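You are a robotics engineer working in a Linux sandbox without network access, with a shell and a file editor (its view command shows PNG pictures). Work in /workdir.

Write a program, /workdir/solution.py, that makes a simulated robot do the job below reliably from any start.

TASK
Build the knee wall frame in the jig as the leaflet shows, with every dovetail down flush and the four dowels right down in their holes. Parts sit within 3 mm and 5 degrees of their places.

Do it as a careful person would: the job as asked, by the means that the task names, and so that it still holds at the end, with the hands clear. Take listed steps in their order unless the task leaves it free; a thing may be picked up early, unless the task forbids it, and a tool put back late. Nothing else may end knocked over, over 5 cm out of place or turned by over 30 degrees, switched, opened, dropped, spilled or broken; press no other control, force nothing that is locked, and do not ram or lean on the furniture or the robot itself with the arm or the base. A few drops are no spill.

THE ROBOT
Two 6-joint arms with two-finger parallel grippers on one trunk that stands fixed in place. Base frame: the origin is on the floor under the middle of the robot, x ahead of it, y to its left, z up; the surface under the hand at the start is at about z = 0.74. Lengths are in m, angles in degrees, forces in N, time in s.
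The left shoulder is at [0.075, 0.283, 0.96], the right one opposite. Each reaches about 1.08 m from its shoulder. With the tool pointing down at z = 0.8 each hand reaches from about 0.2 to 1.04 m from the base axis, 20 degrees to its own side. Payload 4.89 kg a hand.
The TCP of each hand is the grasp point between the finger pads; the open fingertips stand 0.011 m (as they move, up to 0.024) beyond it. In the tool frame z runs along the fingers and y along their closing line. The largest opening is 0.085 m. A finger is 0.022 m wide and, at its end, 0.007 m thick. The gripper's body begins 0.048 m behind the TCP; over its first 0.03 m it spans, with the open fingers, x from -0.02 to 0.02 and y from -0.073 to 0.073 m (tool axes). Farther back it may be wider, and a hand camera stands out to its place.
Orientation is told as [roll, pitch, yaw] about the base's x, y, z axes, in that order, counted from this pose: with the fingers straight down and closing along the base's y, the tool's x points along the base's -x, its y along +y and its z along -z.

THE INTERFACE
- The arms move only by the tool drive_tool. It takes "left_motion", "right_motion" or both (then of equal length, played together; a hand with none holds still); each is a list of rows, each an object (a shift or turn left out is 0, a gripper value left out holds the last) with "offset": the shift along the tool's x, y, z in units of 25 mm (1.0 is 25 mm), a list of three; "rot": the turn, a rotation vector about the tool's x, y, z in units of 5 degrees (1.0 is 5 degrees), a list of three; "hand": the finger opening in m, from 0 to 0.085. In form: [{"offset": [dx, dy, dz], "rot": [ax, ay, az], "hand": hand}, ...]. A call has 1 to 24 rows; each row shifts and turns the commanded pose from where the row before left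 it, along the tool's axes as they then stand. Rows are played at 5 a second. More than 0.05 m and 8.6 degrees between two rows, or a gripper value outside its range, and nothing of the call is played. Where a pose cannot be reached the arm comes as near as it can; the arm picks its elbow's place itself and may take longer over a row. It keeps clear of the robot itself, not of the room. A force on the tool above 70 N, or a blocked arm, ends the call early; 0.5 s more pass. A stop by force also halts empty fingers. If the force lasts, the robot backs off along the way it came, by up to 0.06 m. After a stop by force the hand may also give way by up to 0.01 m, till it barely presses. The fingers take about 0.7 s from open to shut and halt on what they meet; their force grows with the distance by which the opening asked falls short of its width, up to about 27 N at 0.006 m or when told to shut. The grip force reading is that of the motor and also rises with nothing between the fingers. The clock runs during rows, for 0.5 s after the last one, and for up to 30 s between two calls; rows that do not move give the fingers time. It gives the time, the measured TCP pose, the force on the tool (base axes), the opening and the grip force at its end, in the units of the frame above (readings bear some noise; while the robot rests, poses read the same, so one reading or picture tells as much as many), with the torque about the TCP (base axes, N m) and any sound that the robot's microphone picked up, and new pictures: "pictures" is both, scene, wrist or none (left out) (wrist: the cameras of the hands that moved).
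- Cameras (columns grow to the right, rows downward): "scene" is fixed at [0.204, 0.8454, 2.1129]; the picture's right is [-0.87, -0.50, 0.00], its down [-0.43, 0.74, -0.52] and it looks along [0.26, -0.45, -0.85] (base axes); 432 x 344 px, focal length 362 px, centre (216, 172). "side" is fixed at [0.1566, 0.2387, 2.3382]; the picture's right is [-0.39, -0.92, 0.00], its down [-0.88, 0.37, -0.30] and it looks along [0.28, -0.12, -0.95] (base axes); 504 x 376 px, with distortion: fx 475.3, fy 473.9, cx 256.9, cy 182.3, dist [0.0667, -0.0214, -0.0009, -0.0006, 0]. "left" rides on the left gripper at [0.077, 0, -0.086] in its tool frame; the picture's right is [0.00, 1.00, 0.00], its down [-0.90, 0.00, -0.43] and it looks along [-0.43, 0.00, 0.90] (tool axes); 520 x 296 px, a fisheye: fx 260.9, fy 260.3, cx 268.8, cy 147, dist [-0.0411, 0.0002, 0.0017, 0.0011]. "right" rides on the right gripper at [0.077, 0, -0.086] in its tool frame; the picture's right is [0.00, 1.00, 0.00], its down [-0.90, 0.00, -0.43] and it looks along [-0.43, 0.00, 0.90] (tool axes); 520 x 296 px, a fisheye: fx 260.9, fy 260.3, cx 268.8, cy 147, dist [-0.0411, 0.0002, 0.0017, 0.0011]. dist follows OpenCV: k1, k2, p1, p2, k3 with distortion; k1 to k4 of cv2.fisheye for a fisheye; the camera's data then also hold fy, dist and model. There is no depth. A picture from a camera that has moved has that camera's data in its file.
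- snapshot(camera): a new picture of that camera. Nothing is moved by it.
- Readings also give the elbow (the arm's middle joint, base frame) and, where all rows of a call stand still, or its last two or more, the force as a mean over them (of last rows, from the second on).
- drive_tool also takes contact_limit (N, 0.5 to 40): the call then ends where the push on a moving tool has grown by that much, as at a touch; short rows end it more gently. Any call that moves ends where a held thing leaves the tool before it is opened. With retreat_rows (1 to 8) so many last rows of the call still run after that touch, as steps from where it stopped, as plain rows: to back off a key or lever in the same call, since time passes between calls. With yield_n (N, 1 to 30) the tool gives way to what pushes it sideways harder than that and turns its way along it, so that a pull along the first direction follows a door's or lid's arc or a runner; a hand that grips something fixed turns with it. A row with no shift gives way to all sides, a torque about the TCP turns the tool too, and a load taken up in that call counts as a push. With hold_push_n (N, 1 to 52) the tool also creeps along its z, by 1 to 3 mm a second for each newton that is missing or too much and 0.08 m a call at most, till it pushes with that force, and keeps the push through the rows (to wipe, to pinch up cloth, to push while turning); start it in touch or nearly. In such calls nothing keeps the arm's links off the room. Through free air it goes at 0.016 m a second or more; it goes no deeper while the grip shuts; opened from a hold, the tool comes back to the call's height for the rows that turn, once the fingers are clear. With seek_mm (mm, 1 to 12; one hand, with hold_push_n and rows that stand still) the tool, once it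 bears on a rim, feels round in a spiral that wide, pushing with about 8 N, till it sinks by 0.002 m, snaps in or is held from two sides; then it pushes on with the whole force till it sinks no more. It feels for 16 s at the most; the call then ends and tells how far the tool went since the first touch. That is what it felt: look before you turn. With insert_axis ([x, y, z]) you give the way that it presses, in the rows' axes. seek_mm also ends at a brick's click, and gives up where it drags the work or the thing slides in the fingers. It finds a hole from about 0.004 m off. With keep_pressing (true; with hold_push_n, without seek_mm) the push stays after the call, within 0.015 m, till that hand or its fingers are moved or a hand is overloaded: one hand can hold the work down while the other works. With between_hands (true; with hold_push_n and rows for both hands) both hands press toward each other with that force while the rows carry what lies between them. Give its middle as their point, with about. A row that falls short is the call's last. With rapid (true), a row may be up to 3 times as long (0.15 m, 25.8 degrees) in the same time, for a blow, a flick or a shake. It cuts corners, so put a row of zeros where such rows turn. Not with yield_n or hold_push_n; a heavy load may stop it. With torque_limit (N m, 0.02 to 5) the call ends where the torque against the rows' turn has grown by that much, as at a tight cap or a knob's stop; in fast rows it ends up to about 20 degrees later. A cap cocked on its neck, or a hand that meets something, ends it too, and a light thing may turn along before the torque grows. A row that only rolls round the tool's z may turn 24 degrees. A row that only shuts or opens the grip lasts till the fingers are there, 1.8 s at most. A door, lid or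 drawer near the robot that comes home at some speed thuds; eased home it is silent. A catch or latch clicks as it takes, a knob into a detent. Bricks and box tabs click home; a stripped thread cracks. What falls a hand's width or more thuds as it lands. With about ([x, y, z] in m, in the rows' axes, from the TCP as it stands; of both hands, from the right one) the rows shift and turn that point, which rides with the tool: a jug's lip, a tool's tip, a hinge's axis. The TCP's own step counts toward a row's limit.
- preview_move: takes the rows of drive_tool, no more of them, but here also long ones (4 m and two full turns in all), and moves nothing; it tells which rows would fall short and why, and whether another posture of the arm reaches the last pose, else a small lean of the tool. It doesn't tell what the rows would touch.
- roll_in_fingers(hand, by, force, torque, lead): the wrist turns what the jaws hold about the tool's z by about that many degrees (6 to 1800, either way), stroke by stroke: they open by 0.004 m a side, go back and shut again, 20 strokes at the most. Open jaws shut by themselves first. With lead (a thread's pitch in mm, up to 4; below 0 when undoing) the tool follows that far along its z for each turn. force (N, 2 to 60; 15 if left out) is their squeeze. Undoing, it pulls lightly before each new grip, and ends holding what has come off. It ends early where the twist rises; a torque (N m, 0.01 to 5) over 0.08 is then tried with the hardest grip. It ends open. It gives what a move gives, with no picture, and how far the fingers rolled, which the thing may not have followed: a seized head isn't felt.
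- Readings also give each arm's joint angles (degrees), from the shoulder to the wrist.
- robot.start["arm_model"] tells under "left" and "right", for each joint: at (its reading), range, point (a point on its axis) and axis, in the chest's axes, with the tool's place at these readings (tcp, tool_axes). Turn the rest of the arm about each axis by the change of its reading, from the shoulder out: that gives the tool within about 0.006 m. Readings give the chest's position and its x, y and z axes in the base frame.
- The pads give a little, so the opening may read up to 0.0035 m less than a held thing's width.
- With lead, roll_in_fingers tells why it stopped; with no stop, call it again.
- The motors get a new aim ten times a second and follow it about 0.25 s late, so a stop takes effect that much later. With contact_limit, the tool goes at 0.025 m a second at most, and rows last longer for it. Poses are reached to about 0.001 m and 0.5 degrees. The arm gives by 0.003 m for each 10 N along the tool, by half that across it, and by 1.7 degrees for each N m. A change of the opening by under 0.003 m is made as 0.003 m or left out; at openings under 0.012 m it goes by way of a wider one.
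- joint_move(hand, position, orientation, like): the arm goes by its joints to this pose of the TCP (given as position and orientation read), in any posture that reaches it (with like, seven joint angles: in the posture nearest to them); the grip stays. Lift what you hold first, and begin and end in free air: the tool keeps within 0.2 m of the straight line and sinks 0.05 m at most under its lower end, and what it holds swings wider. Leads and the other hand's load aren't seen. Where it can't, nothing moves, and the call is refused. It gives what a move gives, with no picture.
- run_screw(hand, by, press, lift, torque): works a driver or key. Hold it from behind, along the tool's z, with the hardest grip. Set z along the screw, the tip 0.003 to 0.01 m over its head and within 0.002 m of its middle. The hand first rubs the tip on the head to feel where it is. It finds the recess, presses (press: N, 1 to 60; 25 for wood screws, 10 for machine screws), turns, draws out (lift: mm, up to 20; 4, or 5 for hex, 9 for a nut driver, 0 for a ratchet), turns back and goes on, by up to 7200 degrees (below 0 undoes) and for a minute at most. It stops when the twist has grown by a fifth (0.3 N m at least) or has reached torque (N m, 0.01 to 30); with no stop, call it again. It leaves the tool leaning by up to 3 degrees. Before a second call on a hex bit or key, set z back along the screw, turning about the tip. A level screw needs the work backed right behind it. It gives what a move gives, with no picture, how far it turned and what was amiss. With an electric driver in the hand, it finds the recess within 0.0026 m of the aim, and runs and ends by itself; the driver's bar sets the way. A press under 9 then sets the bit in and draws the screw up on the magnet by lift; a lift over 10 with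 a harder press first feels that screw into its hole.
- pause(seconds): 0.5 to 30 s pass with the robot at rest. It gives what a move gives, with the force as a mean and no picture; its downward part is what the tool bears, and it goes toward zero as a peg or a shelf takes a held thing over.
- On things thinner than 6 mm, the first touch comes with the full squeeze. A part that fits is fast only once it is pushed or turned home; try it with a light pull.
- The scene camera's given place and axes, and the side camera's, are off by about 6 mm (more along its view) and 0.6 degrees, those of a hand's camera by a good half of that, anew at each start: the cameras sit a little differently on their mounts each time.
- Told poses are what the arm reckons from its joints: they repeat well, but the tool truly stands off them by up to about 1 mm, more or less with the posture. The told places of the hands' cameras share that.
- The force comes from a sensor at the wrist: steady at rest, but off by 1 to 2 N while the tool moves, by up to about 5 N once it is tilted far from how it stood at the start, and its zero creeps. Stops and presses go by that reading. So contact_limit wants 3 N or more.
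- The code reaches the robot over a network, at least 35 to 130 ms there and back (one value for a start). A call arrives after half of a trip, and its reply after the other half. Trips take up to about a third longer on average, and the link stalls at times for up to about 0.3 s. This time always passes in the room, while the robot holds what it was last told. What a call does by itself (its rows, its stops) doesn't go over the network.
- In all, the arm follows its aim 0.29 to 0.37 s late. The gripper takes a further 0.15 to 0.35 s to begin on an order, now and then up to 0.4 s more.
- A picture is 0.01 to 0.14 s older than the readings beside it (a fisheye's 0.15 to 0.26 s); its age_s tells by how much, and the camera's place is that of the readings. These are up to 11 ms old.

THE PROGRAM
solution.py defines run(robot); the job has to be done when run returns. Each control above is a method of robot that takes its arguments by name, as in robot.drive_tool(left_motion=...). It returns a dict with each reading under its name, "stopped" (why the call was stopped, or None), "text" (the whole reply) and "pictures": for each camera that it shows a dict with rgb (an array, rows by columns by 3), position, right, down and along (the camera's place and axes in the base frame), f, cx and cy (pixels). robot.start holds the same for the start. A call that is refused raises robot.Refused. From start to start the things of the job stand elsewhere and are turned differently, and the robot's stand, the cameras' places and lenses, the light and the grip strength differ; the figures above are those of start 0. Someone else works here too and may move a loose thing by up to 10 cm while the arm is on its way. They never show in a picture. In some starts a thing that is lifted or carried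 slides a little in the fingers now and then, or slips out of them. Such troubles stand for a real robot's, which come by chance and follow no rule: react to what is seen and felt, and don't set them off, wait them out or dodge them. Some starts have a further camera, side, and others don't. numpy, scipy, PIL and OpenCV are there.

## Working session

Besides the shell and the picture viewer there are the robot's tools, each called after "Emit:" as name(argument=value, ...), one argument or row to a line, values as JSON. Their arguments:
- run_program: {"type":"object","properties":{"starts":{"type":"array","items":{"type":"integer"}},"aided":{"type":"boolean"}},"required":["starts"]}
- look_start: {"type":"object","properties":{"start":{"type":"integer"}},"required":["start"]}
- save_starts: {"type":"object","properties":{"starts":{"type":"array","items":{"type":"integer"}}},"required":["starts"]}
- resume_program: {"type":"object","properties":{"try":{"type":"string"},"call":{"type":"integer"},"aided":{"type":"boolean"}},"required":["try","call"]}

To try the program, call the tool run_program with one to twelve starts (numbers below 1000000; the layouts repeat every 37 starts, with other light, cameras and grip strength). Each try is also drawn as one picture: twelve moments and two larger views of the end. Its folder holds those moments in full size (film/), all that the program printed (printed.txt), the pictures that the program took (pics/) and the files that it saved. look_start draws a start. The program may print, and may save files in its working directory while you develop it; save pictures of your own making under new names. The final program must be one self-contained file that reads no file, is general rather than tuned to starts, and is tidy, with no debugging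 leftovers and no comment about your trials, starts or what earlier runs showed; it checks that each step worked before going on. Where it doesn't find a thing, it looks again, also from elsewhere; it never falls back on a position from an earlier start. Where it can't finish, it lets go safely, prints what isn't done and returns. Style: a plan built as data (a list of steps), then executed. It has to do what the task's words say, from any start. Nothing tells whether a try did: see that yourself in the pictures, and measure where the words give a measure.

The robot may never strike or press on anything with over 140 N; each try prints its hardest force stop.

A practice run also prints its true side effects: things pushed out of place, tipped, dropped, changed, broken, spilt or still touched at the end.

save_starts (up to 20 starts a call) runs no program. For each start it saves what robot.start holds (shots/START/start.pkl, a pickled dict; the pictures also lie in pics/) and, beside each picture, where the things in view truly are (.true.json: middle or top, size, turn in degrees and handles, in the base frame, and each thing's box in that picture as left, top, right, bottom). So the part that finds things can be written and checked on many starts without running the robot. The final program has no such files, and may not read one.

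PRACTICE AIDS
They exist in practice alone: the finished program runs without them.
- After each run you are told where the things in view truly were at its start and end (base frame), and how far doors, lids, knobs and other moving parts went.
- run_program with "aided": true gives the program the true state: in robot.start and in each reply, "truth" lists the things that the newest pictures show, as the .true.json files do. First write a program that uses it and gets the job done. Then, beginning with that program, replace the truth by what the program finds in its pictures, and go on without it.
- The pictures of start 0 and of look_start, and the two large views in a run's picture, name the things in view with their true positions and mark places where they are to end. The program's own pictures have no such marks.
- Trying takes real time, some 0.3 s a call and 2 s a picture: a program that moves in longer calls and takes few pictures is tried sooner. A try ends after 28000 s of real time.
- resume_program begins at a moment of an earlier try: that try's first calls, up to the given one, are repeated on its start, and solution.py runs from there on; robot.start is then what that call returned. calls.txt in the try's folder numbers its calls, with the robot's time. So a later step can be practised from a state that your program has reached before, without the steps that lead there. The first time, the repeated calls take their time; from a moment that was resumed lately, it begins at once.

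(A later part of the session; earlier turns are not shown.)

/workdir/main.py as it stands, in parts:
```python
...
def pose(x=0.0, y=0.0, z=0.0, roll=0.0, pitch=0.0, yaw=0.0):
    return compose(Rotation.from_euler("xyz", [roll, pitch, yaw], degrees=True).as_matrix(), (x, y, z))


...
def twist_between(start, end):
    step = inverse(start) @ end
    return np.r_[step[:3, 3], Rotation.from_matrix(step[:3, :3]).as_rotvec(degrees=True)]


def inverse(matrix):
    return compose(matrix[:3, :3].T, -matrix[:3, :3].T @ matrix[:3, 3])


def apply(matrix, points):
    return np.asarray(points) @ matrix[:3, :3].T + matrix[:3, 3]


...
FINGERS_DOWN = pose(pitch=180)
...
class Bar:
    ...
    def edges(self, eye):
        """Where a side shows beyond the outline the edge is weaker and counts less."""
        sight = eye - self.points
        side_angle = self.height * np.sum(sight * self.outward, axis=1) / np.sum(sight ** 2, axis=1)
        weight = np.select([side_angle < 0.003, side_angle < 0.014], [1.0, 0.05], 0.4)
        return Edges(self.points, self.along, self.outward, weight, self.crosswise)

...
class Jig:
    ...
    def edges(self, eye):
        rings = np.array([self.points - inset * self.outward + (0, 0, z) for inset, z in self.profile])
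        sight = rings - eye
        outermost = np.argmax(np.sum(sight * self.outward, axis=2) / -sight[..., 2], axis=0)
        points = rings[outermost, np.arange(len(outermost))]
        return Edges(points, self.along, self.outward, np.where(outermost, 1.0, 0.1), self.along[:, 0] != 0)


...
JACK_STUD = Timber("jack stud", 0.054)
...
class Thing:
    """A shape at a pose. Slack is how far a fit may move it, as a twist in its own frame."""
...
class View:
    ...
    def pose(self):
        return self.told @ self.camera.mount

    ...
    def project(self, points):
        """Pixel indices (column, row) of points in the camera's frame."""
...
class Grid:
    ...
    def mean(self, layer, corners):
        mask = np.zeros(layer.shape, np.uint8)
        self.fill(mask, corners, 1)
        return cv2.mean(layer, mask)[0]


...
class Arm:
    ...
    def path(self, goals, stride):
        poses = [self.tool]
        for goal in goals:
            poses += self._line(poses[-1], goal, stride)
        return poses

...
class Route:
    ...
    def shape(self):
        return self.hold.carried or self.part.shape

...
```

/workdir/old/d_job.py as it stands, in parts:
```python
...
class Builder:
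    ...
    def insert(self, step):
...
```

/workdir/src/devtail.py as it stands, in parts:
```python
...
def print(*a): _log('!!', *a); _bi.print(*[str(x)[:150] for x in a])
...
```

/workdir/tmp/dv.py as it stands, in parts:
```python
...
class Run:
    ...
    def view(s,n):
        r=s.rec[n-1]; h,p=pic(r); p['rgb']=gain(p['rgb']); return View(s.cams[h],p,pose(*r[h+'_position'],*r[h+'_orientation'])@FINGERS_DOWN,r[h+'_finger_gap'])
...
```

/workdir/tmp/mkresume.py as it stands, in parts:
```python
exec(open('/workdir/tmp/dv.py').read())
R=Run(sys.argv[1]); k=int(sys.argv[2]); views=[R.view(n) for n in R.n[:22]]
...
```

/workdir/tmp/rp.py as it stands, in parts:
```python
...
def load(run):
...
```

```bash
cd /workdir; L=runs/016_start13/log.txt; n=$(grep -n "^== jack stud at (+0.135" $L | head -1 | cut -d: -f1); tail -n +$n $L | cut -c1-230 | grep -v "g85.2  $" | grep -v "pic [a-z]* $" | head -90
```

```text
== jack stud at (+0.135, +0.000) in the jig
   route jack  left cost 54 open 0.049 grip [-0.0 0.0 -12.0][180.0 0.0 180.0] grasp [931.7 568.2 791.0][-0.0 -0.0 49.6] seat [759.6 -0.5 815.0][-0.0 0.0 -0.0]
#245 l t556 n19 [932.8 567.8 931.1] [0.0 -0.2 49.4] F[0.2 0.2 -0.3] T[-0.04 0.00 -0.01] g49.8  
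#246 pic left [('jack ', [0.932, 0.569, 0.771], 49.0, 0)]
   fit  jack stud moved [0.48 0.40 0.00 0.00 -0.00 -0.22] sup [1.00 0.99] [931.7 568.8 803.0][-0.0 -0.0 49.3] 
#247 l t559 n6 [931.3 568.7 835.7] [0.2 0.0 49.4] F[0.3 0.4 0.2] T[-0.08 0.03 0.00] g49.8  
#248 l t562 n10 [931.1 569.1 791.6] [-0.3 0.1 49.4] F[-0.4 -0.1 0.1] T[0.01 -0.08 0.00] g49.8 {'contact_limit': 8} 
#249 l t564 n2 [931.1 569.1 791.7] [-0.3 0.1 49.4] F[0.0 0.4 0.3] T[-0.06 -0.01 -0.01] g38.0  
#250 pic left [('jack ', [0.931, 0.569, 0.771], 49.0, 0)]
   fit held jack stud moved [1.11 -0.18 -0.79 0.03 -0.55 -0.10] sup [1.00 0.96] [932.0 570.0 802.2][-0.3 -0.6 49.3] tool [-1.2 -0.2 -10.5][-180.0 0.7 -179.9]
#251 l t567 n5 [930.7 568.8 820.8] [-0.3 0.1 49.4] F[0.0 0.2 -0.8] T[-0.04 -0.02 -0.03] g38.0  
#252 l t568 n5 [931.2 568.6 889.9] [-0.3 0.1 49.4] F[-0.2 0.1 -0.9] T[-0.02 -0.04 -0.02] g38.0  
#253 l t574 n21 [757.4 -0.2 890.0] [0.0 0.9 0.1] F[0.2 0.3 -0.7] T[-0.04 0.04 0.01] g38.0  
#254 pic left [('wall ', [0.806, -0.001, 0.784], 90.0, 0), ('hatch', [0.713, -0.001, 0.784], 90.0, 0), ('jack ', [0.758, 0.0, 0.87], 0.0, 1)]
   fit held jack stud moved [1.32 0.02 0.32 0.00 0.04 -0.11] sup [1.00 0.91] [760.2 0.0 900.9][0.0 0.3 -0.0] tool [-2.5 0.0 -10.8][-180.0 0.6 -179.9]
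#255 l t576 n2 [757.1 -0.8 876.4] [0.0 0.9 -0.4] F[0.2 0.0 -0.5] T[-0.01 0.02 0.00] g38.0  
#256 l t578 n24 [757.7 -0.2 864.0] [-0.2 0.8 -0.4] F[0.2 0.8 -0.5] T[-0.13 0.02 -0.01] g38.0 {'contact_limit': 11} stopped in row 8 (left hand): the force on the tool changed by as much as was asked; the commanded pose now lies on
#257 l t580 n23 [757.6 -0.8 860.7] [0.0 0.3 -0.4] F[0.1 0.5 -0.6] T[-0.09 0.01 -0.01] g38.0 {'contact_limit': 11} stopped in row 5 (left hand): the force on the tool changed by as much as was asked; the commanded pose now lies on 
#258 l t581 n22 [757.9 -0.3 855.6] [0.0 0.5 0.1] F[-0.2 0.2 -0.7] T[-0.06 -0.04 -0.02] g38.0 {'contact_limit': 11} stopped in row 6 (left hand): the force on the tool changed by as much as was asked; the commanded pose now lies on
#259 l t584 n20 [759.2 -0.6 846.2] [-0.1 -0.1 0.1] F[3.5 0.2 1.1] T[-0.03 0.03 -0.01] g38.0 {'contact_limit': 11} stopped in row 8 (left hand): the force on the tool changed by as much as was asked; the commanded pose now lies on 
#260 l t585 n17 [758.9 -0.4 845.8] [-0.1 0.3 -0.1] F[3.8 -0.3 -0.2] T[0.01 -0.07 -0.02] g38.0 {'contact_limit': 11} stopped in row 4 (left hand): the force on the tool changed by as much as was asked; the commanded pose now lies o
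#261 pic left [('wall ', [0.806, -0.001, 0.784], 90.0, 0), ('hatch', [0.712, -0.001, 0.783], 90.0, 0), ('jack ', [0.762, -0.001, 0.831], 0.0, 37)]
   fit held jack stud moved [1.68 0.23 -2.18 0.01 1.62 0.33] sup [0.24 0.09] [762.8 -0.4 854.8][0.2 1.4 0.2] tool [-4.2 0.2 -8.7][-180.0 -1.0 179.7]
   fit held jack stud moved [1.36 0.14 0.12 0.01 -3.37 -0.03] sup [0.83 0.04] [762.5 -0.5 873.6][0.2 -3.6 -0.1] tool [-3.8 0.2 -27.5][-180.0 4.0 -180.0]
   fit held jack stud moved [-3.52 0.15 -0.10 0.01 -12.72 -0.07] sup [0.67 0.43] [744.8 -0.4 851.0][0.3 -42.9 -0.4] tool [13.7 0.1 -4.8][-179.9 43.3 -179.9]
!! Setback: the jack stud did not go right down.
#262 l t588 n2 [758.3 -0.6 846.2] [0.2 0.4 0.0] F[3.8 0.4 1.0] T[-0.06 -0.10 0.03] g38.0  
== jack stud at (+0.135, +0.000) in the jig
#263 l t589 n5 [756.8 -0.6 876.1] [0.2 0.7 -0.1] F[0.4 0.1 -1.2] T[-0.04 0.04 -0.02] g38.0  
#264 l t590 n2 [758.3 -0.4 889.5] [0.2 0.7 -0.1] F[0.0 -0.2 -0.8] T[0.00 -0.02 -0.02] g38.0  
#265 l t592 n2 [756.8 -0.8 889.2] [-0.1 0.3 -0.1] F[-0.2 -0.3 -0.7] T[0.02 -0.03 -0.01] g38.0  
#266 pic left [('wall ', [0.806, -0.001, 0.784], 90.0, 0), ('hatch', [0.712, -0.001, 0.784], 90.0, 0), ('jack ', [0.76, -0.001, 0.874], 0.0, 37)]
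   fit held jack stud moved [-0.34 0.07 -0.46 0.01 1.19 -0.08] sup [0.12 0.07] [759.1 -0.7 899.5][-0.1 0.9 -0.2] tool [-2.2 0.1 -10.4][-180.0 -0.6 -179.9]
   fit held jack stud moved [-0.69 0.34 0.74 0.04 -3.97 0.14] sup [0.72 0.12] [758.7 -0.4 916.2][-0.1 -4.3 0.0] tool [-1.8 0.3 -27.1][-180.0 4.6 179.9]
   fit held jack stud moved [-0.33 0.32 2.63 0.01 -4.86 -0.07] sup [0.77 0.15] [765.8 -0.5 914.6][-0.1 -21.2 -0.1] tool [-8.9 0.3 -25.6][-180.0 21.5 -179.9]
#267 l t594 n2 [757.0 -0.9 876.5] [-0.1 0.3 -0.1] F[-0.1 0.1 -0.4] T[-0.02 -0.04 0.00] g38.0  
#268 l t598 n24 [758.6 -0.3 845.9] [0.1 0.3 0.0] F[2.7 -0.2 0.2] T[-0.06 0.04 0.02] g38.0 {'contact_limit': 11} stopped in row 14 (left hand): the force on the tool changed by as much as was asked; the commanded pose now lies on t
#269 l t599 n17 [758.6 -0.0 845.9] [-0.2 0.4 0.0] F[4.0 -1.6 0.1] T[-0.12 0.01 -0.01] g38.0 {'contact_limit': 11} stopped in row 4 (left hand): the force on the tool changed by as much as was asked; the commanded pose now lies on 
#270 pic left [('wall ', [0.805, -0.001, 0.784], 90.0, 0), ('hatch', [0.712, -0.001, 0.784], 90.0, 0), ('jack ', [0.762, 0.0, 0.831], 0.0, 38)]
   fit held jack stud moved [0.34 0.32 -1.08 0.01 -1.43 0.04] sup [0.15 0.09] [761.4 0.3 855.8][-0.2 -1.5 -0.1] tool [-2.9 0.3 -9.8][-180.0 2.0 180.0]
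   fit held jack stud moved [1.30 0.23 0.03 0.02 -3.47 -0.05] sup [0.86 0.04] [762.3 0.3 873.5][-0.2 -3.6 -0.1] tool [-3.7 0.2 -27.4][-180.0 4.1 -179.9]
   fit held jack stud moved [-1.43 0.13 -0.93 -0.00 -10.43 -0.04] sup [0.65 0.55] [745.5 0.2 851.3][-0.2 -40.5 0.0] tool [13.0 0.1 -5.1][-180.0 41.0 -179.9]
!! Setback: the jack stud did not go right down.
#271 l t602 n2 [758.2 -0.0 846.2] [-0.2 0.5 -0.1] F[4.3 0.7 0.1] T[-0.15 -0.15 0.00] g38.0  
== jack stud at (+0.135, +0.000) in the jig
#272 l t604 n5 [756.6 -0.3 875.8] [-0.2 1.0 -0.1] F[0.1 0.5 -1.0] T[-0.10 0.01 -0.03] g38.0  
#273 l t605 n2 [758.4 -0.1 889.7] [-0.1 0.3 -0.1] F[0.1 0.3 -0.6] T[-0.07 0.01 -0.03] g38.0  
#274 l t606 n2 [756.9 -0.3 889.3] [0.2 0.7 0.4] F[0.0 0.1 -0.9] T[-0.03 0.00 -0.01] g38.0  
#275 pic left [('wall ', [0.806, -0.001, 0.784], 90.0, 0), ('hatch', [0.712, -0.001, 0.784], 90.0, 0), ('jack ', [0.76, 0.0, 0.874], 1.0, 38)]
   fit held jack stud moved [0.28 0.26 1.17 -0.00 -4.65 0.03] sup [0.15 0.11] [759.8 0.0 901.4][0.2 -4.6 0.4] tool [-2.8 0.3 -12.0][180.0 5.3 180.0]
   fit held jack stud moved [0.70 0.24 -0.01 0.02 -3.01 -0.02] sup [0.70 0.01] [760.2 0.0 916.7][0.2 -2.9 0.4] tool [-3.0 0.3 -27.3][-180.0 3.6 -180.0]
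   fit held jack stud moved [2.20 0.16 2.77 0.01 -3.74 0.05] sup [0.75 0.17] [770.9 -0.0 915.7][0.2 -21.7 0.4] tool [-13.8 0.2 -26.4][180.0 22.4 179.9]
#276 l t608 n2 [756.8 -0.1 876.3] [-0.1 0.3 -0.2] F[0.2 -0.1 -0.7] T[-0.01 0.03 -0.01] g38.0  
#277 l t612 n24 [758.0 -0.2 845.9] [0.0 0.3 0.0] F[4.4 0.4 1.0] T[-0.07 0.03 -0.02] g38.0 {'contact_limit': 11} stopped in row 14 (left hand): the force on the tool changed by as much as was asked; the commanded pose now lies on t
#278 l t613 n17 [758.1 -0.0 845.8] [-0.3 0.2 0.1] F[4.5 0.5 0.9] T[-0.03 -0.12 -0.01] g38.0 {'contact_limit': 11} stopped in row 4 (left hand): the force on the tool changed by as much as was asked; the commanded pose now lies on 
#279 pic left [('wall ', [0.805, -0.001, 0.784], 90.0, 0), ('hatch', [0.712, -0.001, 0.783], 90.0, 0), ('jack ', [0.762, 0.0, 0.831], 0.0, 38)]
   fit held jack stud moved [-1.03 0.25 -1.81 0.01 1.15 0.01] sup [0.21 0.08] [759.6 0.3 854.9][-0.4 0.7 0.0] tool [-1.5 0.2 -9.0][-180.0 -0.5 180.0]
   fit held jack stud moved [0.73 0.19 0.14 0.02 -1.79 0.12] sup [0.76 0.07] [761.3 0.3 873.4][-0.4 -2.2 0.1] tool [-3.2 0.1 -27.5][-180.0 2.4 179.9]
   fit held jack stud moved [-1.56 0.07 0.96 -0.00 -10.14 -0.18] sup [0.65 0.46] [745.5 0.1 850.6][-0.4 -40.6 0.1] tool [12.6 0.1 -4.7][-179.9 40.8 -179.8]
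!! Setback: the jack stud did not go right down.
#280 l t616 n2 [757.9 -0.0 845.9] [-0.3 0.2 0.0] F[3.8 0.8 1.6] T[-0.05 -0.14 -0.01] g38.0  
#281 l t618 n5 [756.5 -0.8 875.2] [-0.1 0.9 0.0] F[0.3 0.1 -0.9] T[-0.03 0.04 -0.01] g38.0  
#282 l t619 n2 [758.4 -0.1 890.3] [-0.3 -0.2 0.0] F[0.1 0.0 -1.0] T[-0.01 0.01 -0.02] g38.0  
#283 l t624 n21 [930.4 566.8 887.3] [0.0 0.5 49.1] F[0.4 -0.3 -0.9] T[0.01 0.04 0.00] g38.0  
#284 pic left [('jack ', [0.933, 0.569, 0.872], 49.0, 38)]
   fit held jack stud moved [1.11 -0.12 1.02 -0.01 -2.57 0.04] sup [0.21 0.18] [933.4 569.6 898.9][-0.1 -2.3 49.0] tool [-3.6 -0.1 -11.9][180.0 3.2 180.0]
   fit held jack stud moved [0.76 0.06 -1.45 0.01 -2.80 -0.09] sup [0.83 0.01] [933.0 569.5 914.5][-0.1 -2.5 48.9] tool [-3.0 0.0 -27.4][-180.0 3.4 -179.9]
   fit held jack stud moved [0.15 0.09 1.80 0.00 -3.90 -0.13] sup [0.78 0.28] [934.6 571.4 911.9][-0.1 -17.6 48.9] tool [-5.5 0.1 -24.9][-180.0 18.5 -179.9]
#285 l t627 n3 [929.7 566.9 864.9] [0.0 0.5 49.5] F[-0.2 -0.1 -0.2] T[-0.01 -0.04 0.00] g38.0  
#286 l t628 n2 [929.7 567.1 863.7] [0.0 0.5 49.5] F[-0.2 -0.2 -0.7] T[0.02 -0.03 0.00] g38.0  
#287 l t634 n24 [929.0 566.8 794.6] [0.0 0.5 49.0] F[-0.1 0.0 0.2] T[-0.03 0.00 -0.01] g38.0 {'contact_limit': 11} 
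#288 l t635 n3 [929.2 566.8 794.5] [0.0 0.4 49.1] F[-2.1 -0.5 10.4] T[-0.02 0.08 -0.01] g38.0 {'contact_limit': 11} 
#289 pic left [('jack ', [0.932, 0.569, 0.78], 49.0, 38)]
   fit held jack stud moved [1.68 0.27 -0.68 0.02 0.27 -0.07] sup [0.24 0.13] [931.9 570.2 804.7][0.0 0.1 49.0] tool [-4.2 0.3 -10.2][-180.0 0.3 -179.9]
   fit held jack stud moved [1.57 -0.40 -1.52 0.00 -2.96 -0.16] sup [0.83 0.04] [932.4 569.7 821.8][0.0 -3.2 48.9] tool [-4.0 -0.4 -27.3][-180.0 3.6 -179.8]
   fit held jack stud moved [0.24 -0.23 1.61 -0.02 -3.74 -0.22] sup [0.70 0.36] [933.7 571.5 819.2][0.1 -21.9 48.9] tool [-6.3 -0.2 -24.7][-179.9 22.3 -179.8]
#290 l t638 n2 [929.3 566.7 794.6] [0.0 0.2 49.1] F[0.0 -0.1 0.1] T[0.00 0.00 -0.01] g48.6  
#291 l t641 n9 [930.0 567.5 928.5] [-0.1 0.7 49.1] F[0.1 0.3 0.0] T[-0.07 0.01 -0.02] g48.6  
== jack stud at (+0.135, +0.000) in the jig
   SITE [931.0 568.8 805.3]
#292 l t647 n24 [891.5 586.4 1010.5] [-0.1 0.1 -127.9] F[-0.5 0.1 -0.2] T[-0.02 -0.08 -0.02] g84.7  
#293 l t648 n4 [886.1 588.1 1021.0] [-0.3 0.2 -149.6] F[-0.1 0.1 0.1] T[-0.02 -0.02 -0.02] g84.7  
#294 pic left [('jack ', [0.941, 0.579, 0.778], 49.0, 57)]
#295 l t652 n8 [898.1 607.7 1020.1] [-0.2 0.1 -100.3] F[0.5 -0.2 0.5] T[0.01 0.04 -0.02] g84.7  
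#296 pic left [('jack ', [0.941, 0.579, 0.778], 49.0, 57)]
#297 l t655 n8 [866.1 599.8 1020.7] [0.0 -0.2 -49.9] F[0.4 0.2 -0.6] T[-0.03 0.05 -0.02] g84.7  
#299 l t658 n8 [890.9 568.6 1019.2] [0.1 -0.1 -0.1] F[0.1 0.4 0.1] T[-0.07 0.01 -0.01] g84.7  
#300 pic left [('jack ', [0.941, 0.579, 0.778], 49.0, 57)]
#301 l t662 n8 [905.3 538.8 1019.9] [-0.1 0.0 50.1] F[0.2 0.3 -0.2] T[-0.07 0.02 -0.01] g84.7  
#302 pic left [('jack ', [0.941, 0.579, 0.778], 49.0, 57)]
```

```bash
cd /workdir; cat tmp/rp.py tmp/dv.py; for s in 26 6; do L=runs/016_start$s/log.txt; n=$(grep -n "did not go right" $L | head -1 | cut -d: -f1); sed -n "$((n-24)),$((n))p" $L | cut -c1-200; echo; done
```

```text
import pickle,glob,re,numpy as np
from PIL import Image
def load(run):
    d=f'/workdir/runs/{run}'
    st,rec=pickle.load(open(d+'/rec.pkl','rb'))
    files=sorted([f for f in glob.glob(d+'/pics/*.png') if not f.split('/')[-1].startswith('000')],key=lambda f:int(f.split('/')[-1].split('_')[0]))
    k=0
    for r in rec:
        if isinstance(r,dict):
            for h,p in r['pictures'].items():
                assert files[k].endswith(h+'.png'),(files[k],h)
                p['file']=files[k]; k+=1
    return st,rec
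def pic(r):
    h,p=list(r['pictures'].items())[0]
    p['rgb']=np.array(Image.open(p['file']).convert('RGB')); return h,p
if __name__=='__main__':
    import sys
    from mont import mont
    st,rec=load(sys.argv[1])
    mont([pic(rec[int(n)-1])[1]['file'] for n in sys.argv[4:]],'/workdir/tmp/m.png',int(sys.argv[2]),float(sys.argv[3]),0)
import sys; sys.path.insert(0,'/workdir/tmp')
exec(open('/workdir/main.py').read())
from rp import *
import os
GAIN=float(os.environ.get('GAIN',1))
def gain(im):
    return im if GAIN==1 else np.clip(im*GAIN+np.random.default_rng(0).normal(size=im.shape)*(2 if GAIN<1 else 0),0,255).astype(np.uint8)
class Run:
    def __init__(s,run):
        s.st,s.rec=load(run); s.log=open(f'/workdir/runs/{run}/log.txt').read()
        L=[l for l in s.log.split('\n') if 'calib' in l][-1]
        s.cams={h:Camera(twisted(np.array(m.split(),float)*[1e-3,1e-3,1e-3,1,1,1]),np.ones(3)) for h,m in zip(('right','left'),re.findall(r"'\[(.*?)\]'",L))}
        j=re.findall(r"\[(.*?)\]",L); s.jig=pose(*np.array(j[0].split(),float)/1e3,*np.array(j[1].split(),float))
        s.n=[k+1 for k,r in enumerate(s.rec) if isinstance(r,dict) and r['pictures']]
        g=[l for l in s.log.split('\n') if l.startswith('   grey')]
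        for k,(h,c) in enumerate(s.cams.items()): c.grey=np.array(eval(g[0][8:])[k]) if g else table_grey([s.view(n) for n in s.n if h in s.rec[n-1]['pictures']][:7] if 0 else [s.view(n) for n in [n for n in s.n if h in s.rec[n-1]['pictures']][:7]])
    def view(s,n):
        r=s.rec[n-1]; h,p=pic(r); p['rgb']=gain(p['rgb']); return View(s.cams[h],p,pose(*r[h+'_position'],*r[h+'_orientation'])@FINGERS_DOWN,r[h+'_finger_gap'])
    def site(s,i):
        L=s.log.split('SITE')[i+1].split('DROP')[0]
        return [s.view(int(x)) for x in re.findall(r'#(\d+) pic',L)]
def rect(v,P,hx,hy,res=0.00025):
    g=Grid((0,0),(hx,hy),res); pts=apply(P,g.at(0)).astype(np.float32)
    px=v.project(apply(inverse(v.pose),pts)); im=cv2.remap(v.rgb,px,None,cv2.INTER_CUBIC)
    for k in range(-20,21):
        c=int(round((k*0.01+hx)/res)); r=int(round((k*0.01+hy)/res))
        if 0<=c<im.shape[1]: im[:6,c]=(255,0,0); im[-6:,c]=(255,0,0)
        if 0<=r<im.shape[0]: im[r,:6]=(255,0,0); im[r,-6:]=(255,0,0)
    return im[::-1]
#286 l t660 n15 [794.5 501.7 929.7] [-0.1 0.4 74.8] F[-0.5 -0.3 -0.1] T[0.04 -0.07 0.01] g49.2  
#287 pic left [('jack ', [0.795, 0.502, 0.771], 74.0, 0)]
   fit  jack stud moved [1.26 -0.13 0.00 0.00 -0.00 -0.34] sup [1.00 0.99] [794.7 502.7 803.0][-0.0 -0.0 74.3] 
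#288 l t663 n6 [794.5 502.6 836.0] [0.2 -0.1 74.3] F[-0.2 -0.1 0.1] T[0.02 -0.02 0.03] g49.2  
#289 l t666 n10 [794.4 502.6 790.9] [0.2 -0.1 74.3] F[-0.4 -0.3 0.3] T[0.05 -0.04 0.02] g49.2 {'contact_limit': 8} 
#290 l t668 n2 [794.5 502.6 791.0] [0.1 0.0 74.0] F[-0.2 0.0 0.4] T[0.00 -0.04 0.03] g38.0  
#291 pic left [('jack ', [0.794, 0.502, 0.771], 74.0, 0)]
   fit held jack stud moved [0.90 1.04 -0.87 0.03 -0.55 -0.04] sup [0.88 0.98] [793.8 503.9 802.1][0.1 -0.5 74.0] tool [-1.0 1.0 -11.1][-180.0 0.5 -180.0]
#292 l t671 n5 [794.6 502.6 820.8] [0.2 0.0 74.0] F[-0.4 -0.1 -1.6] T[0.03 -0.05 0.00] g38.0  
#293 l t672 n5 [794.2 502.4 889.1] [0.2 0.0 74.0] F[-0.1 -0.1 -1.4] T[0.02 -0.01 0.00] g38.0  
#294 l t677 n17 [708.0 50.3 889.9] [0.3 -0.1 0.2] F[-0.2 2.1 4.2] T[-0.01 -0.24 0.07] g38.4  
#295 pic left [('wall ', [0.756, 0.049, 0.784], 90.0, 0), ('hatch', [0.663, 0.05, 0.784], 90.0, 0), ('jack ', [0.734, 0.051, 0.853], 1.0, 54)]
   fit held jack stud moved [0.45 0.78 0.59 0.00 0.62 0.15] sup [0.27 0.17] [709.6 50.8 901.7][0.1 0.1 0.2] tool [-1.5 0.8 -11.7][180.0 -0.1 179.9]
   fit held jack stud moved [2.29 0.91 0.16 0.06 -0.91 0.43] sup [0.56 0.28] [711.4 50.9 917.8][0.1 -1.5 0.5] tool [-3.3 0.9 -27.8][-180.0 1.5 179.6]
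   fit held jack stud moved [1.94 0.31 -5.44 0.00 -1.83 0.12] sup [0.38 0.64] [714.8 50.3 872.4][0.1 -24.4 0.2] tool [-6.7 0.3 17.6][179.9 24.4 179.9]
#296 l t679 n2 [706.9 49.9 878.9] [-0.1 0.6 -0.1] F[-3.6 -0.1 8.6] T[-0.02 -0.21 0.02] g38.0  
#297 l t680 n2 [708.5 49.8 874.7] [0.0 0.7 -0.1] F[-3.8 0.4 7.7] T[0.01 -0.27 0.04] g38.0  
#298 l t682 n2 [708.9 50.0 874.2] [-0.1 0.4 0.2] F[-2.1 -1.3 4.6] T[0.01 -0.22 -0.01] g38.0  
#299 l t683 n24 [706.8 49.4 869.1] [-0.1 0.7 0.2] F[-3.4 -0.2 0.4] T[0.05 0.08 0.06] g38.0 {'contact_limit': 11} stopped in row 5 (left hand): the force on the tool changed by as much as was asked; th
#300 l t685 n24 [707.2 49.1 868.7] [-0.2 0.6 0.1] F[-2.5 -1.4 1.8] T[-0.02 0.05 0.02] g38.0 {'contact_limit': 11} stopped in row 4 (left hand): the force on the tool changed by as much as was asked; t
#301 pic left [('wall ', [0.757, 0.049, 0.784], 90.0, 1), ('hatch', [0.663, 0.05, 0.784], 90.0, 0), ('jack ', [0.738, 0.05, 0.845], 2.0, 80)]
   fit held jack stud moved [0.83 -0.45 0.74 0.02 -3.68 -0.01] sup [0.24 0.27] [709.6 49.2 881.0][-0.4 -3.4 0.0] tool [-1.9 -0.5 -11.9][-180.0 4.2 -180.0]
   fit held jack stud moved [-1.74 0.63 0.74 0.00 0.78 -0.18] sup [0.35 0.42] [707.1 50.3 894.0][-0.4 1.0 -0.2] tool [0.9 0.5 -24.9][-180.0 -0.2 -179.8]
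   fit held jack stud moved [1.03 0.39 -0.62 0.03 1.84 0.02] sup [0.30 0.39] [705.5 50.1 891.8][-0.4 -5.9 0.1] tool [2.4 0.4 -22.7][-180.0 6.7 180.0]
!! Setback: the jack stud did not go right down.

#172 pic left [('jamb ', [0.674, 0.051, 0.784], 0.0, 0)]
   fit  jamb stud moved [-0.35 0.69 0.32 -0.07 0.31 -0.17] sup [1.00 0.93] [675.3 51.6 815.3][-0.1 0.3 -0.3] 
== nogging at (+0.000, -0.161) in the jig
   route noggi right cost 162 open 0.043 grip [7.7 0.0 9.2][180.0 -50.0 -0.0] grasp [1087.7 -275.6 803.0][-0.0 50.0 -136.1] seat [675.2 -211.1 815.0][-0.0 -0.0 -90.1]
#173 l t386 n18 [348.4 619.1 1101.1] [0.0 0.2 0.3] F[0.7 0.7 0.1] T[-0.10 0.09 -0.01] g48.7  
#174 r t391 n21 [1010.3 -350.9 891.4] [0.1 49.9 -136.0] F[0.4 -0.2 -0.1] T[0.05 0.03 0.03] g42.8  
#175 pic right 
   fit  nogging moved [-0.34 0.01 -0.00 -0.00 0.00 -0.09] sup [1.00 0.99] [1096.1 -267.6 803.0][0.0 -0.0 43.8] 
#176 r t394 n6 [1062.7 -299.9 832.1] [0.0 49.7 -136.4] F[-0.2 -0.4 -0.3] T[0.06 -0.05 -0.02] g42.8  
#177 r t397 n11 [1087.8 -276.5 803.3] [0.4 50.2 -136.1] F[0.1 -0.2 -0.5] T[0.06 -0.05 0.01] g42.8 {'contact_limit': 8} 
#178 r t399 n2 [1087.8 -276.5 803.3] [0.4 50.3 -136.0] F[-0.1 0.0 -0.4] T[0.03 -0.06 -0.04] g38.1  
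#179 pic right [('dovet', [1.097, -0.268, 0.771], 44.0, 0)]
   fit held nogging moved [-0.86 -0.80 -1.39 0.02 -2.38 0.06] sup [1.00 0.99] [1096.5 -269.3 801.6][-0.2 -2.4 43.8] tool [5.9 0.8 9.8][-179.9 -47.9 -0.1]
#180 r t402 n5 [1087.8 -276.4 833.5] [0.4 50.2 -136.0] F[0.9 0.3 -1.4] T[0.01 0.03 -0.01] g38.1  
#181 r t404 n5 [1087.5 -277.2 903.6] [0.4 50.2 -136.1] F[0.5 0.1 -1.5] T[0.04 0.01 0.00] g38.1  
#182 r t409 n24 [735.8 -244.7 904.7] [0.4 49.8 -41.1] F[-0.9 -0.5 -1.3] T[0.15 -0.06 -0.13] g38.1  
#183 r t414 n19 [675.0 -200.4 903.5] [0.4 47.9 90.5] F[2.0 -0.9 -1.4] T[0.07 0.20 -0.14] g38.1  
#184 pic right [('jamb ', [0.675, -0.151, 0.784], 180.0, 0), ('dovet', [0.675, -0.211, 0.87], -90.0, 3)]
   fit held nogging moved [-0.12 -0.82 -0.35 0.03 0.08 0.16] sup [0.83 0.99] [674.2 -211.6 900.7][-0.2 0.1 -89.6] tool [5.6 0.8 9.9][-179.8 -48.0 -0.2]
#185 r t416 n2 [675.5 -199.4 889.8] [-0.3 48.1 89.5] F[1.6 -0.5 -0.9] T[0.07 0.17 -0.09] g38.1  
#186 r t422 n24 [675.1 -200.1 819.2] [0.2 47.9 90.1] F[0.7 -0.7 2.2] T[-0.02 0.16 -0.18] g38.1 {'contact_limit': 11} 
#187 r t423 n3 [675.4 -198.9 816.3] [0.1 48.1 90.0] F[-2.4 0.9 9.1] T[-0.15 0.17 -0.19] g38.1 {'contact_limit': 11} 
#188 pic right [('jamb ', [0.675, -0.151, 0.784], 180.0, 0), ('dovet', [0.675, -0.21, 0.783], -90.0, 0)]
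   fit held nogging moved [-0.51 -0.70 -0.16 0.00 -2.30 -0.22] sup [0.92 0.87] [674.8 -209.6 813.6][-0.1 -2.4 -90.3] tool [5.1 0.7 9.6][179.8 -45.7 0.3]
!! Setback: the nogging did not go right down.
```

```bash
cd /workdir; cat > tmp/v1.py <<'EOF'
import sys; sys.path.insert(0,'/workdir/tmp')
exec(open('/workdir/tmp/dv.py').read())
def overlay(v,things,S=3,crop=None):
    im=cv2.resize(v.rgb,None,fx=S,fy=S,interpolation=cv2.INTER_CUBIC)
    for t,c in zip(things,[(255,0,0),(0,255,0),(0,0,255),(255,0,255)]*5):
        rel=inverse(v.pose)@t.pose; e=t.shape.edges(inverse(rel)[:3,3])
        for p in v.project(apply(rel,e.points)):
            cv2.circle(im,(int((p[0]+0.5)*S),int((p[1]+0.5)*S)),1,c,-1)
    if crop: im=im[crop[1]*S:crop[3]*S,crop[0]*S:crop[2]*S]
    return im
def P(s):
    a=np.array(re.findall(r'-?\d+\.?\d*',s),float); return pose(*a[:3]/1e3,*a[3:6])
def save(ims,cols=2,f='/workdir/tmp/m.png'):
    while len(ims)%cols: ims.append(ims[0]*0)
    Image.fromarray(np.vstack([np.hstack(ims[i:i+cols]) for i in range(0,len(ims),cols)])).save(f)
EOF
cat > tmp/v2.py <<'EOF'
exec(open('/workdir/tmp/v1.py').read())
R=Run('016_start13'); print([l for l in R.log.split('\n') if 'calib' in l], R.cams['left'].grey)
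c=(170,40,370,296)
save([overlay(R.view(250),[Thing(JACK_STUD,P('[932.0 570.0 802.2][-0.3 -0.6 49.3]'))],3,c),overlay(R.view(254),[Thing(JACK_STUD,P('[760.2 0.0 900.9][0.0 0.3 -0.0]'))],3,c),overlay(R.view(266),[],3,c)],3)
EOF
python3 tmp/v2.py
```

```text
["   calib [625.3 -0.4 815.0][-0.0 -0.0 -0.0] [0.96 0.97] ['[1.25 -1.13 -6.21 -0.05 -0.03 0.08]', '[2.58 1.51 -5.51 0.05 -0.55 0.11]']", "   calib [625.1 -0.4 815.0][-0.0 0.0 -0.0] [0.90 0.89] ['[1.31 -0.06 -3.80 0.19 -0.03 0.10]', '[2.36 1.76 -3.55 0.14 -0.50 0.12]']"] [103. 110. 112.]
```

View /workdir/tmp/m.png

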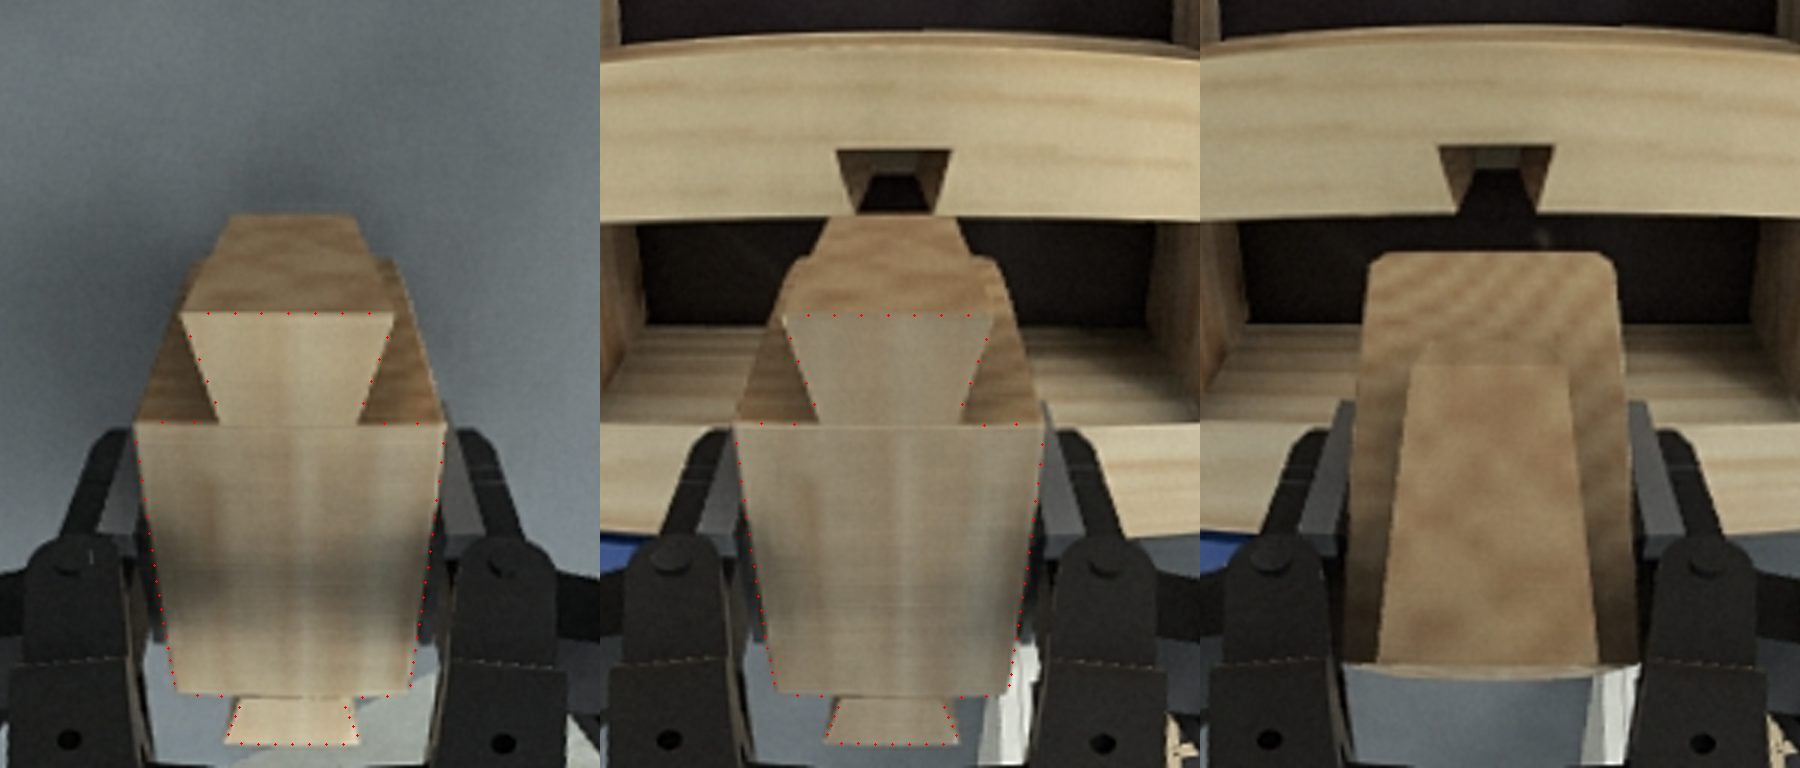

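```bash
cd /workdir; cat > tmp/v3.py <<'EOF'
exec(open('/workdir/tmp/v1.py').read())
R=Run('016_start13')
np.set_printoptions(precision=2,suppress=True,linewidth=200)
ref=None
for n in R.n:
    r=R.rec[n-1]
    if 'left' not in r['pictures'] or not 200<n<290: continue
    v=R.view(n); m=inverse(v.tool)@v.told
    ref=m if ref is None else ref
    print(n,r['left_position'],r['left_orientation'],m[:3,3]*1e3,twist_between(ref,m)[3:],v.lens.get('age_s'), R.rec[n-2]['left_position'],R.rec[n-2]['left_orientation'])
EOF
python3 tmp/v3.py
```

```text
205 [0.6249, 0.1612, 0.8034] [0.0, -0.3, 89.9] [ 77.05  -0.74 -85.7 ] [0. 0. 0.] 0.225 [0.6249, 0.1612, 0.8034] [0.1, -0.3, 89.9]
208 [0.625, 0.16, 0.9404] [0.0, -0.3, 89.9] [ 77.25  -1.04 -85.71] [ 0.    0.02 -0.  ] 0.215 [0.625, 0.1599, 0.9405] [0.0, -0.3, 89.9]
229 [0.5169, 0.6235, 0.9311] [0.0, -0.1, 0.1] [ 75.85  -0.17 -85.53] [-0.14 -0.12 -0.09] 0.232 [0.517, 0.6233, 0.9311] [-0.1, 0.0, 0.1]
233 [0.5169, 0.6244, 0.7908] [0.4, 0.0, 0.3] [ 75.81  -0.51 -85.61] [-0.1  -0.13 -0.01] 0.244 [0.5169, 0.6244, 0.7908] [0.4, 0.1, 0.3]
237 [0.5372, -0.0007, 0.8902] [0.1, 0.0, 90.0] [ 76.9   -0.85 -85.8 ] [-0.05 -0.05 -0.02] 0.217 [0.5371, -0.0009, 0.8902] [0.1, 0.0, 90.0]
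241 [0.5376, 0.0003, 0.8027] [0.2, 0.0, 90.0] [ 77.   -0.6 -85.5] [-0.06  0.02  0.01] 0.244 [0.5376, 0.0003, 0.8027] [0.2, 0.0, 90.0]
244 [0.5374, 0.0001, 0.9398] [0.1, 0.0, 90.0] [ 77.1   -0.75 -85.7 ] [-0.06  0.03  0.01] 0.244 [0.5374, 0.0001, 0.94] [0.1, 0.0, 90.0]
246 [0.9329, 0.5675, 0.9315] [0.0, -0.3, 49.4] [ 76.57  -0.95 -85.8 ] [-0.02 -0.06 -0.  ] 0.24 [0.9328, 0.5678, 0.9311] [0.0, -0.2, 49.4]
250 [0.9311, 0.5691, 0.7917] [-0.3, 0.1, 49.4] [ 76.91  -0.78 -85.36] [-0.09 -0.08 -0.  ] 0.248 [0.9311, 0.5691, 0.7917] [-0.3, 0.1, 49.4]
254 [0.7575, -0.0, 0.8901] [0.0, 0.9, 0.1] [ 75.96  -0.57 -85.72] [-0.15 -0.09 -0.07] 0.222 [0.7574, -0.0002, 0.89] [0.0, 0.9, 0.1]
261 [0.7585, -0.0006, 0.8461] [0.2, 0.4, -0.1] [ 76.1   -0.43 -85.77] [-0.15 -0.13 -0.1 ] 0.244 [0.7589, -0.0004, 0.8458] [-0.1, 0.3, -0.1]
266 [0.7568, -0.0008, 0.8891] [-0.1, 0.3, -0.1] [ 75.75  -0.28 -85.6 ] [-0.16 -0.09 -0.06] 0.216 [0.7568, -0.0008, 0.8892] [-0.1, 0.3, -0.1]
270 [0.7584, -0.0, 0.8461] [-0.2, 0.5, -0.1] [ 76.15  -0.53 -85.74] [-0.13 -0.07 -0.08] 0.221 [0.7586, -0.0, 0.8459] [-0.2, 0.4, 0.0]
275 [0.7568, -0.0002, 0.8894] [0.2, 0.7, 0.4] [ 75.96  -0.28 -85.58] [-0.16 -0.12 -0.05] 0.247 [0.7569, -0.0003, 0.8893] [0.2, 0.7, 0.4]
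279 [0.758, -0.0, 0.8459] [-0.4, 0.2, 0.0] [ 75.8   -0.6  -85.53] [-0.1  -0.06 -0.06] 0.242 [0.7581, -0.0, 0.8458] [-0.3, 0.2, 0.1]
284 [0.9308, 0.5668, 0.8871] [-0.1, 0.9, 49.0] [ 76.67  -0.7  -85.71] [-0.03 -0.03 -0.06] 0.221 [0.9304, 0.5668, 0.8873] [0.0, 0.5, 49.1]
289 [0.9293, 0.5668, 0.7945] [0.0, 0.4, 49.1] [ 76.52  -0.94 -85.57] [-0.08 -0.14 -0.01] 0.227 [0.9292, 0.5668, 0.7945] [0.0, 0.4, 49.1]
```

```bash
cd /workdir; cat > tmp/v4.py <<'EOF'
exec(open('/workdir/tmp/v1.py').read())
np.set_printoptions(precision=2,suppress=True,linewidth=200)
for run in sys.argv[1:]:
  st,rec=load(run)
  for h in ('right','left'):
    A,b,X,rot=[],[],[],[]
    for r in rec:
        if isinstance(r,dict) and h in r['pictures']:
            p=r['pictures'][h]; T=pose(*r[h+'_position'],*r[h+'_orientation'])@FINGERS_DOWN
            A.append(np.c_[T[:3,:3],np.eye(3)]); b.append(np.array(p['position'])-T[:3,3]); X.append(T[:3,3])
            rot.append(Rotation.from_matrix(T[:3,:3].T@np.array([p['right'],p['down'],p['along']]).T))
    A=np.vstack(A); b=np.hstack(b); w=np.r_[np.zeros(3),np.ones(3)*0.01]
    x=np.linalg.lstsq(A,b,rcond=None)[0]; x0=np.linalg.lstsq(A[:,:3],b,rcond=None)[0]
    m=Rotation.concatenate(rot); dev=(m.mean().inv()*m).as_rotvec(degrees=True)
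    print(run,h,len(X),'c,d',x*1e3,'res',(A@x-b).reshape(-1,3).std(0)*1e3,'res0',(A[:,:3]@x0-b).reshape(-1,3).std(0)*1e3,'rot',dev.std(0))
EOF
python3 tmp/v4.py 016_start13 016_start26 016_start6 016_start2 016_start14 012_start20
```

```text
016_start13 right 36 c,d [ 76.82  -0.02 -86.3   -0.22  -0.     0.22] res [0.15 0.16 0.15] res0 [0.16 0.19 0.15] rot [0.06 0.07 0.04]
016_start13 left 93 c,d [ 76.79  -0.   -86.13   0.79  -0.35  -0.51] res [0.15 0.15 0.14] res0 [0.27 0.3  0.15] rot [0.06 0.07 0.04]
016_start26 right 34 c,d [ 76.81  -0.01 -86.35   0.11   0.02   0.12] res [0.15 0.13 0.18] res0 [0.15 0.13 0.18] rot [0.05 0.05 0.04]
016_start26 left 75 c,d [ 76.83  -0.03 -85.81  -0.33   0.51  -0.08] res [0.17 0.14 0.15] res0 [0.23 0.2  0.15] rot [0.05 0.04 0.03]
016_start6 right 33 c,d [ 76.88   0.   -86.14   0.01  -0.12   0.37] res [0.15 0.15 0.17] res0 [0.18 0.17 0.17] rot [0.07 0.08 0.04]
016_start6 left 110 c,d [ 76.82  -0.01 -86.19   0.58   0.58  -0.57] res [0.16 0.15 0.16] res0 [0.24 0.21 0.16] rot [0.08 0.07 0.04]
016_start2 right 75 c,d [ 76.81   0.03 -86.15   0.04  -0.19   0.42] res [0.16 0.16 0.14] res0 [0.17 0.17 0.14] rot [0.05 0.04 0.03]
016_start2 left 75 c,d [ 76.81  -0.01 -85.99   0.43   0.79  -0.41] res [0.18 0.16 0.14] res0 [0.31 0.3  0.14] rot [0.04 0.05 0.04]
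016_start14 right 101 c,d [ 76.82  -0.03 -86.06  -0.03   0.15   0.47] res [0.15 0.15 0.15] res0 [0.16 0.16 0.15] rot [0.04 0.04 0.03]
016_start14 left 73 c,d [ 76.81  -0.   -85.95  -0.35  -0.68  -0.31] res [0.17 0.15 0.16] res0 [0.26 0.27 0.16] rot [0.03 0.04 0.03]
012_start20 right 57 c,d [ 76.81   0.01 -86.5   -0.09   0.17  -0.01] res [0.17 0.15 0.16] res0 [0.19 0.16 0.16] rot [0.03 0.03 0.03]
012_start20 left 41 c,d [ 76.77  -0.01 -85.8   -0.06  -0.78  -0.2 ] res [0.18 0.15 0.15] res0 [0.38 0.24 0.15] rot [0.04 0.03 0.03]
```

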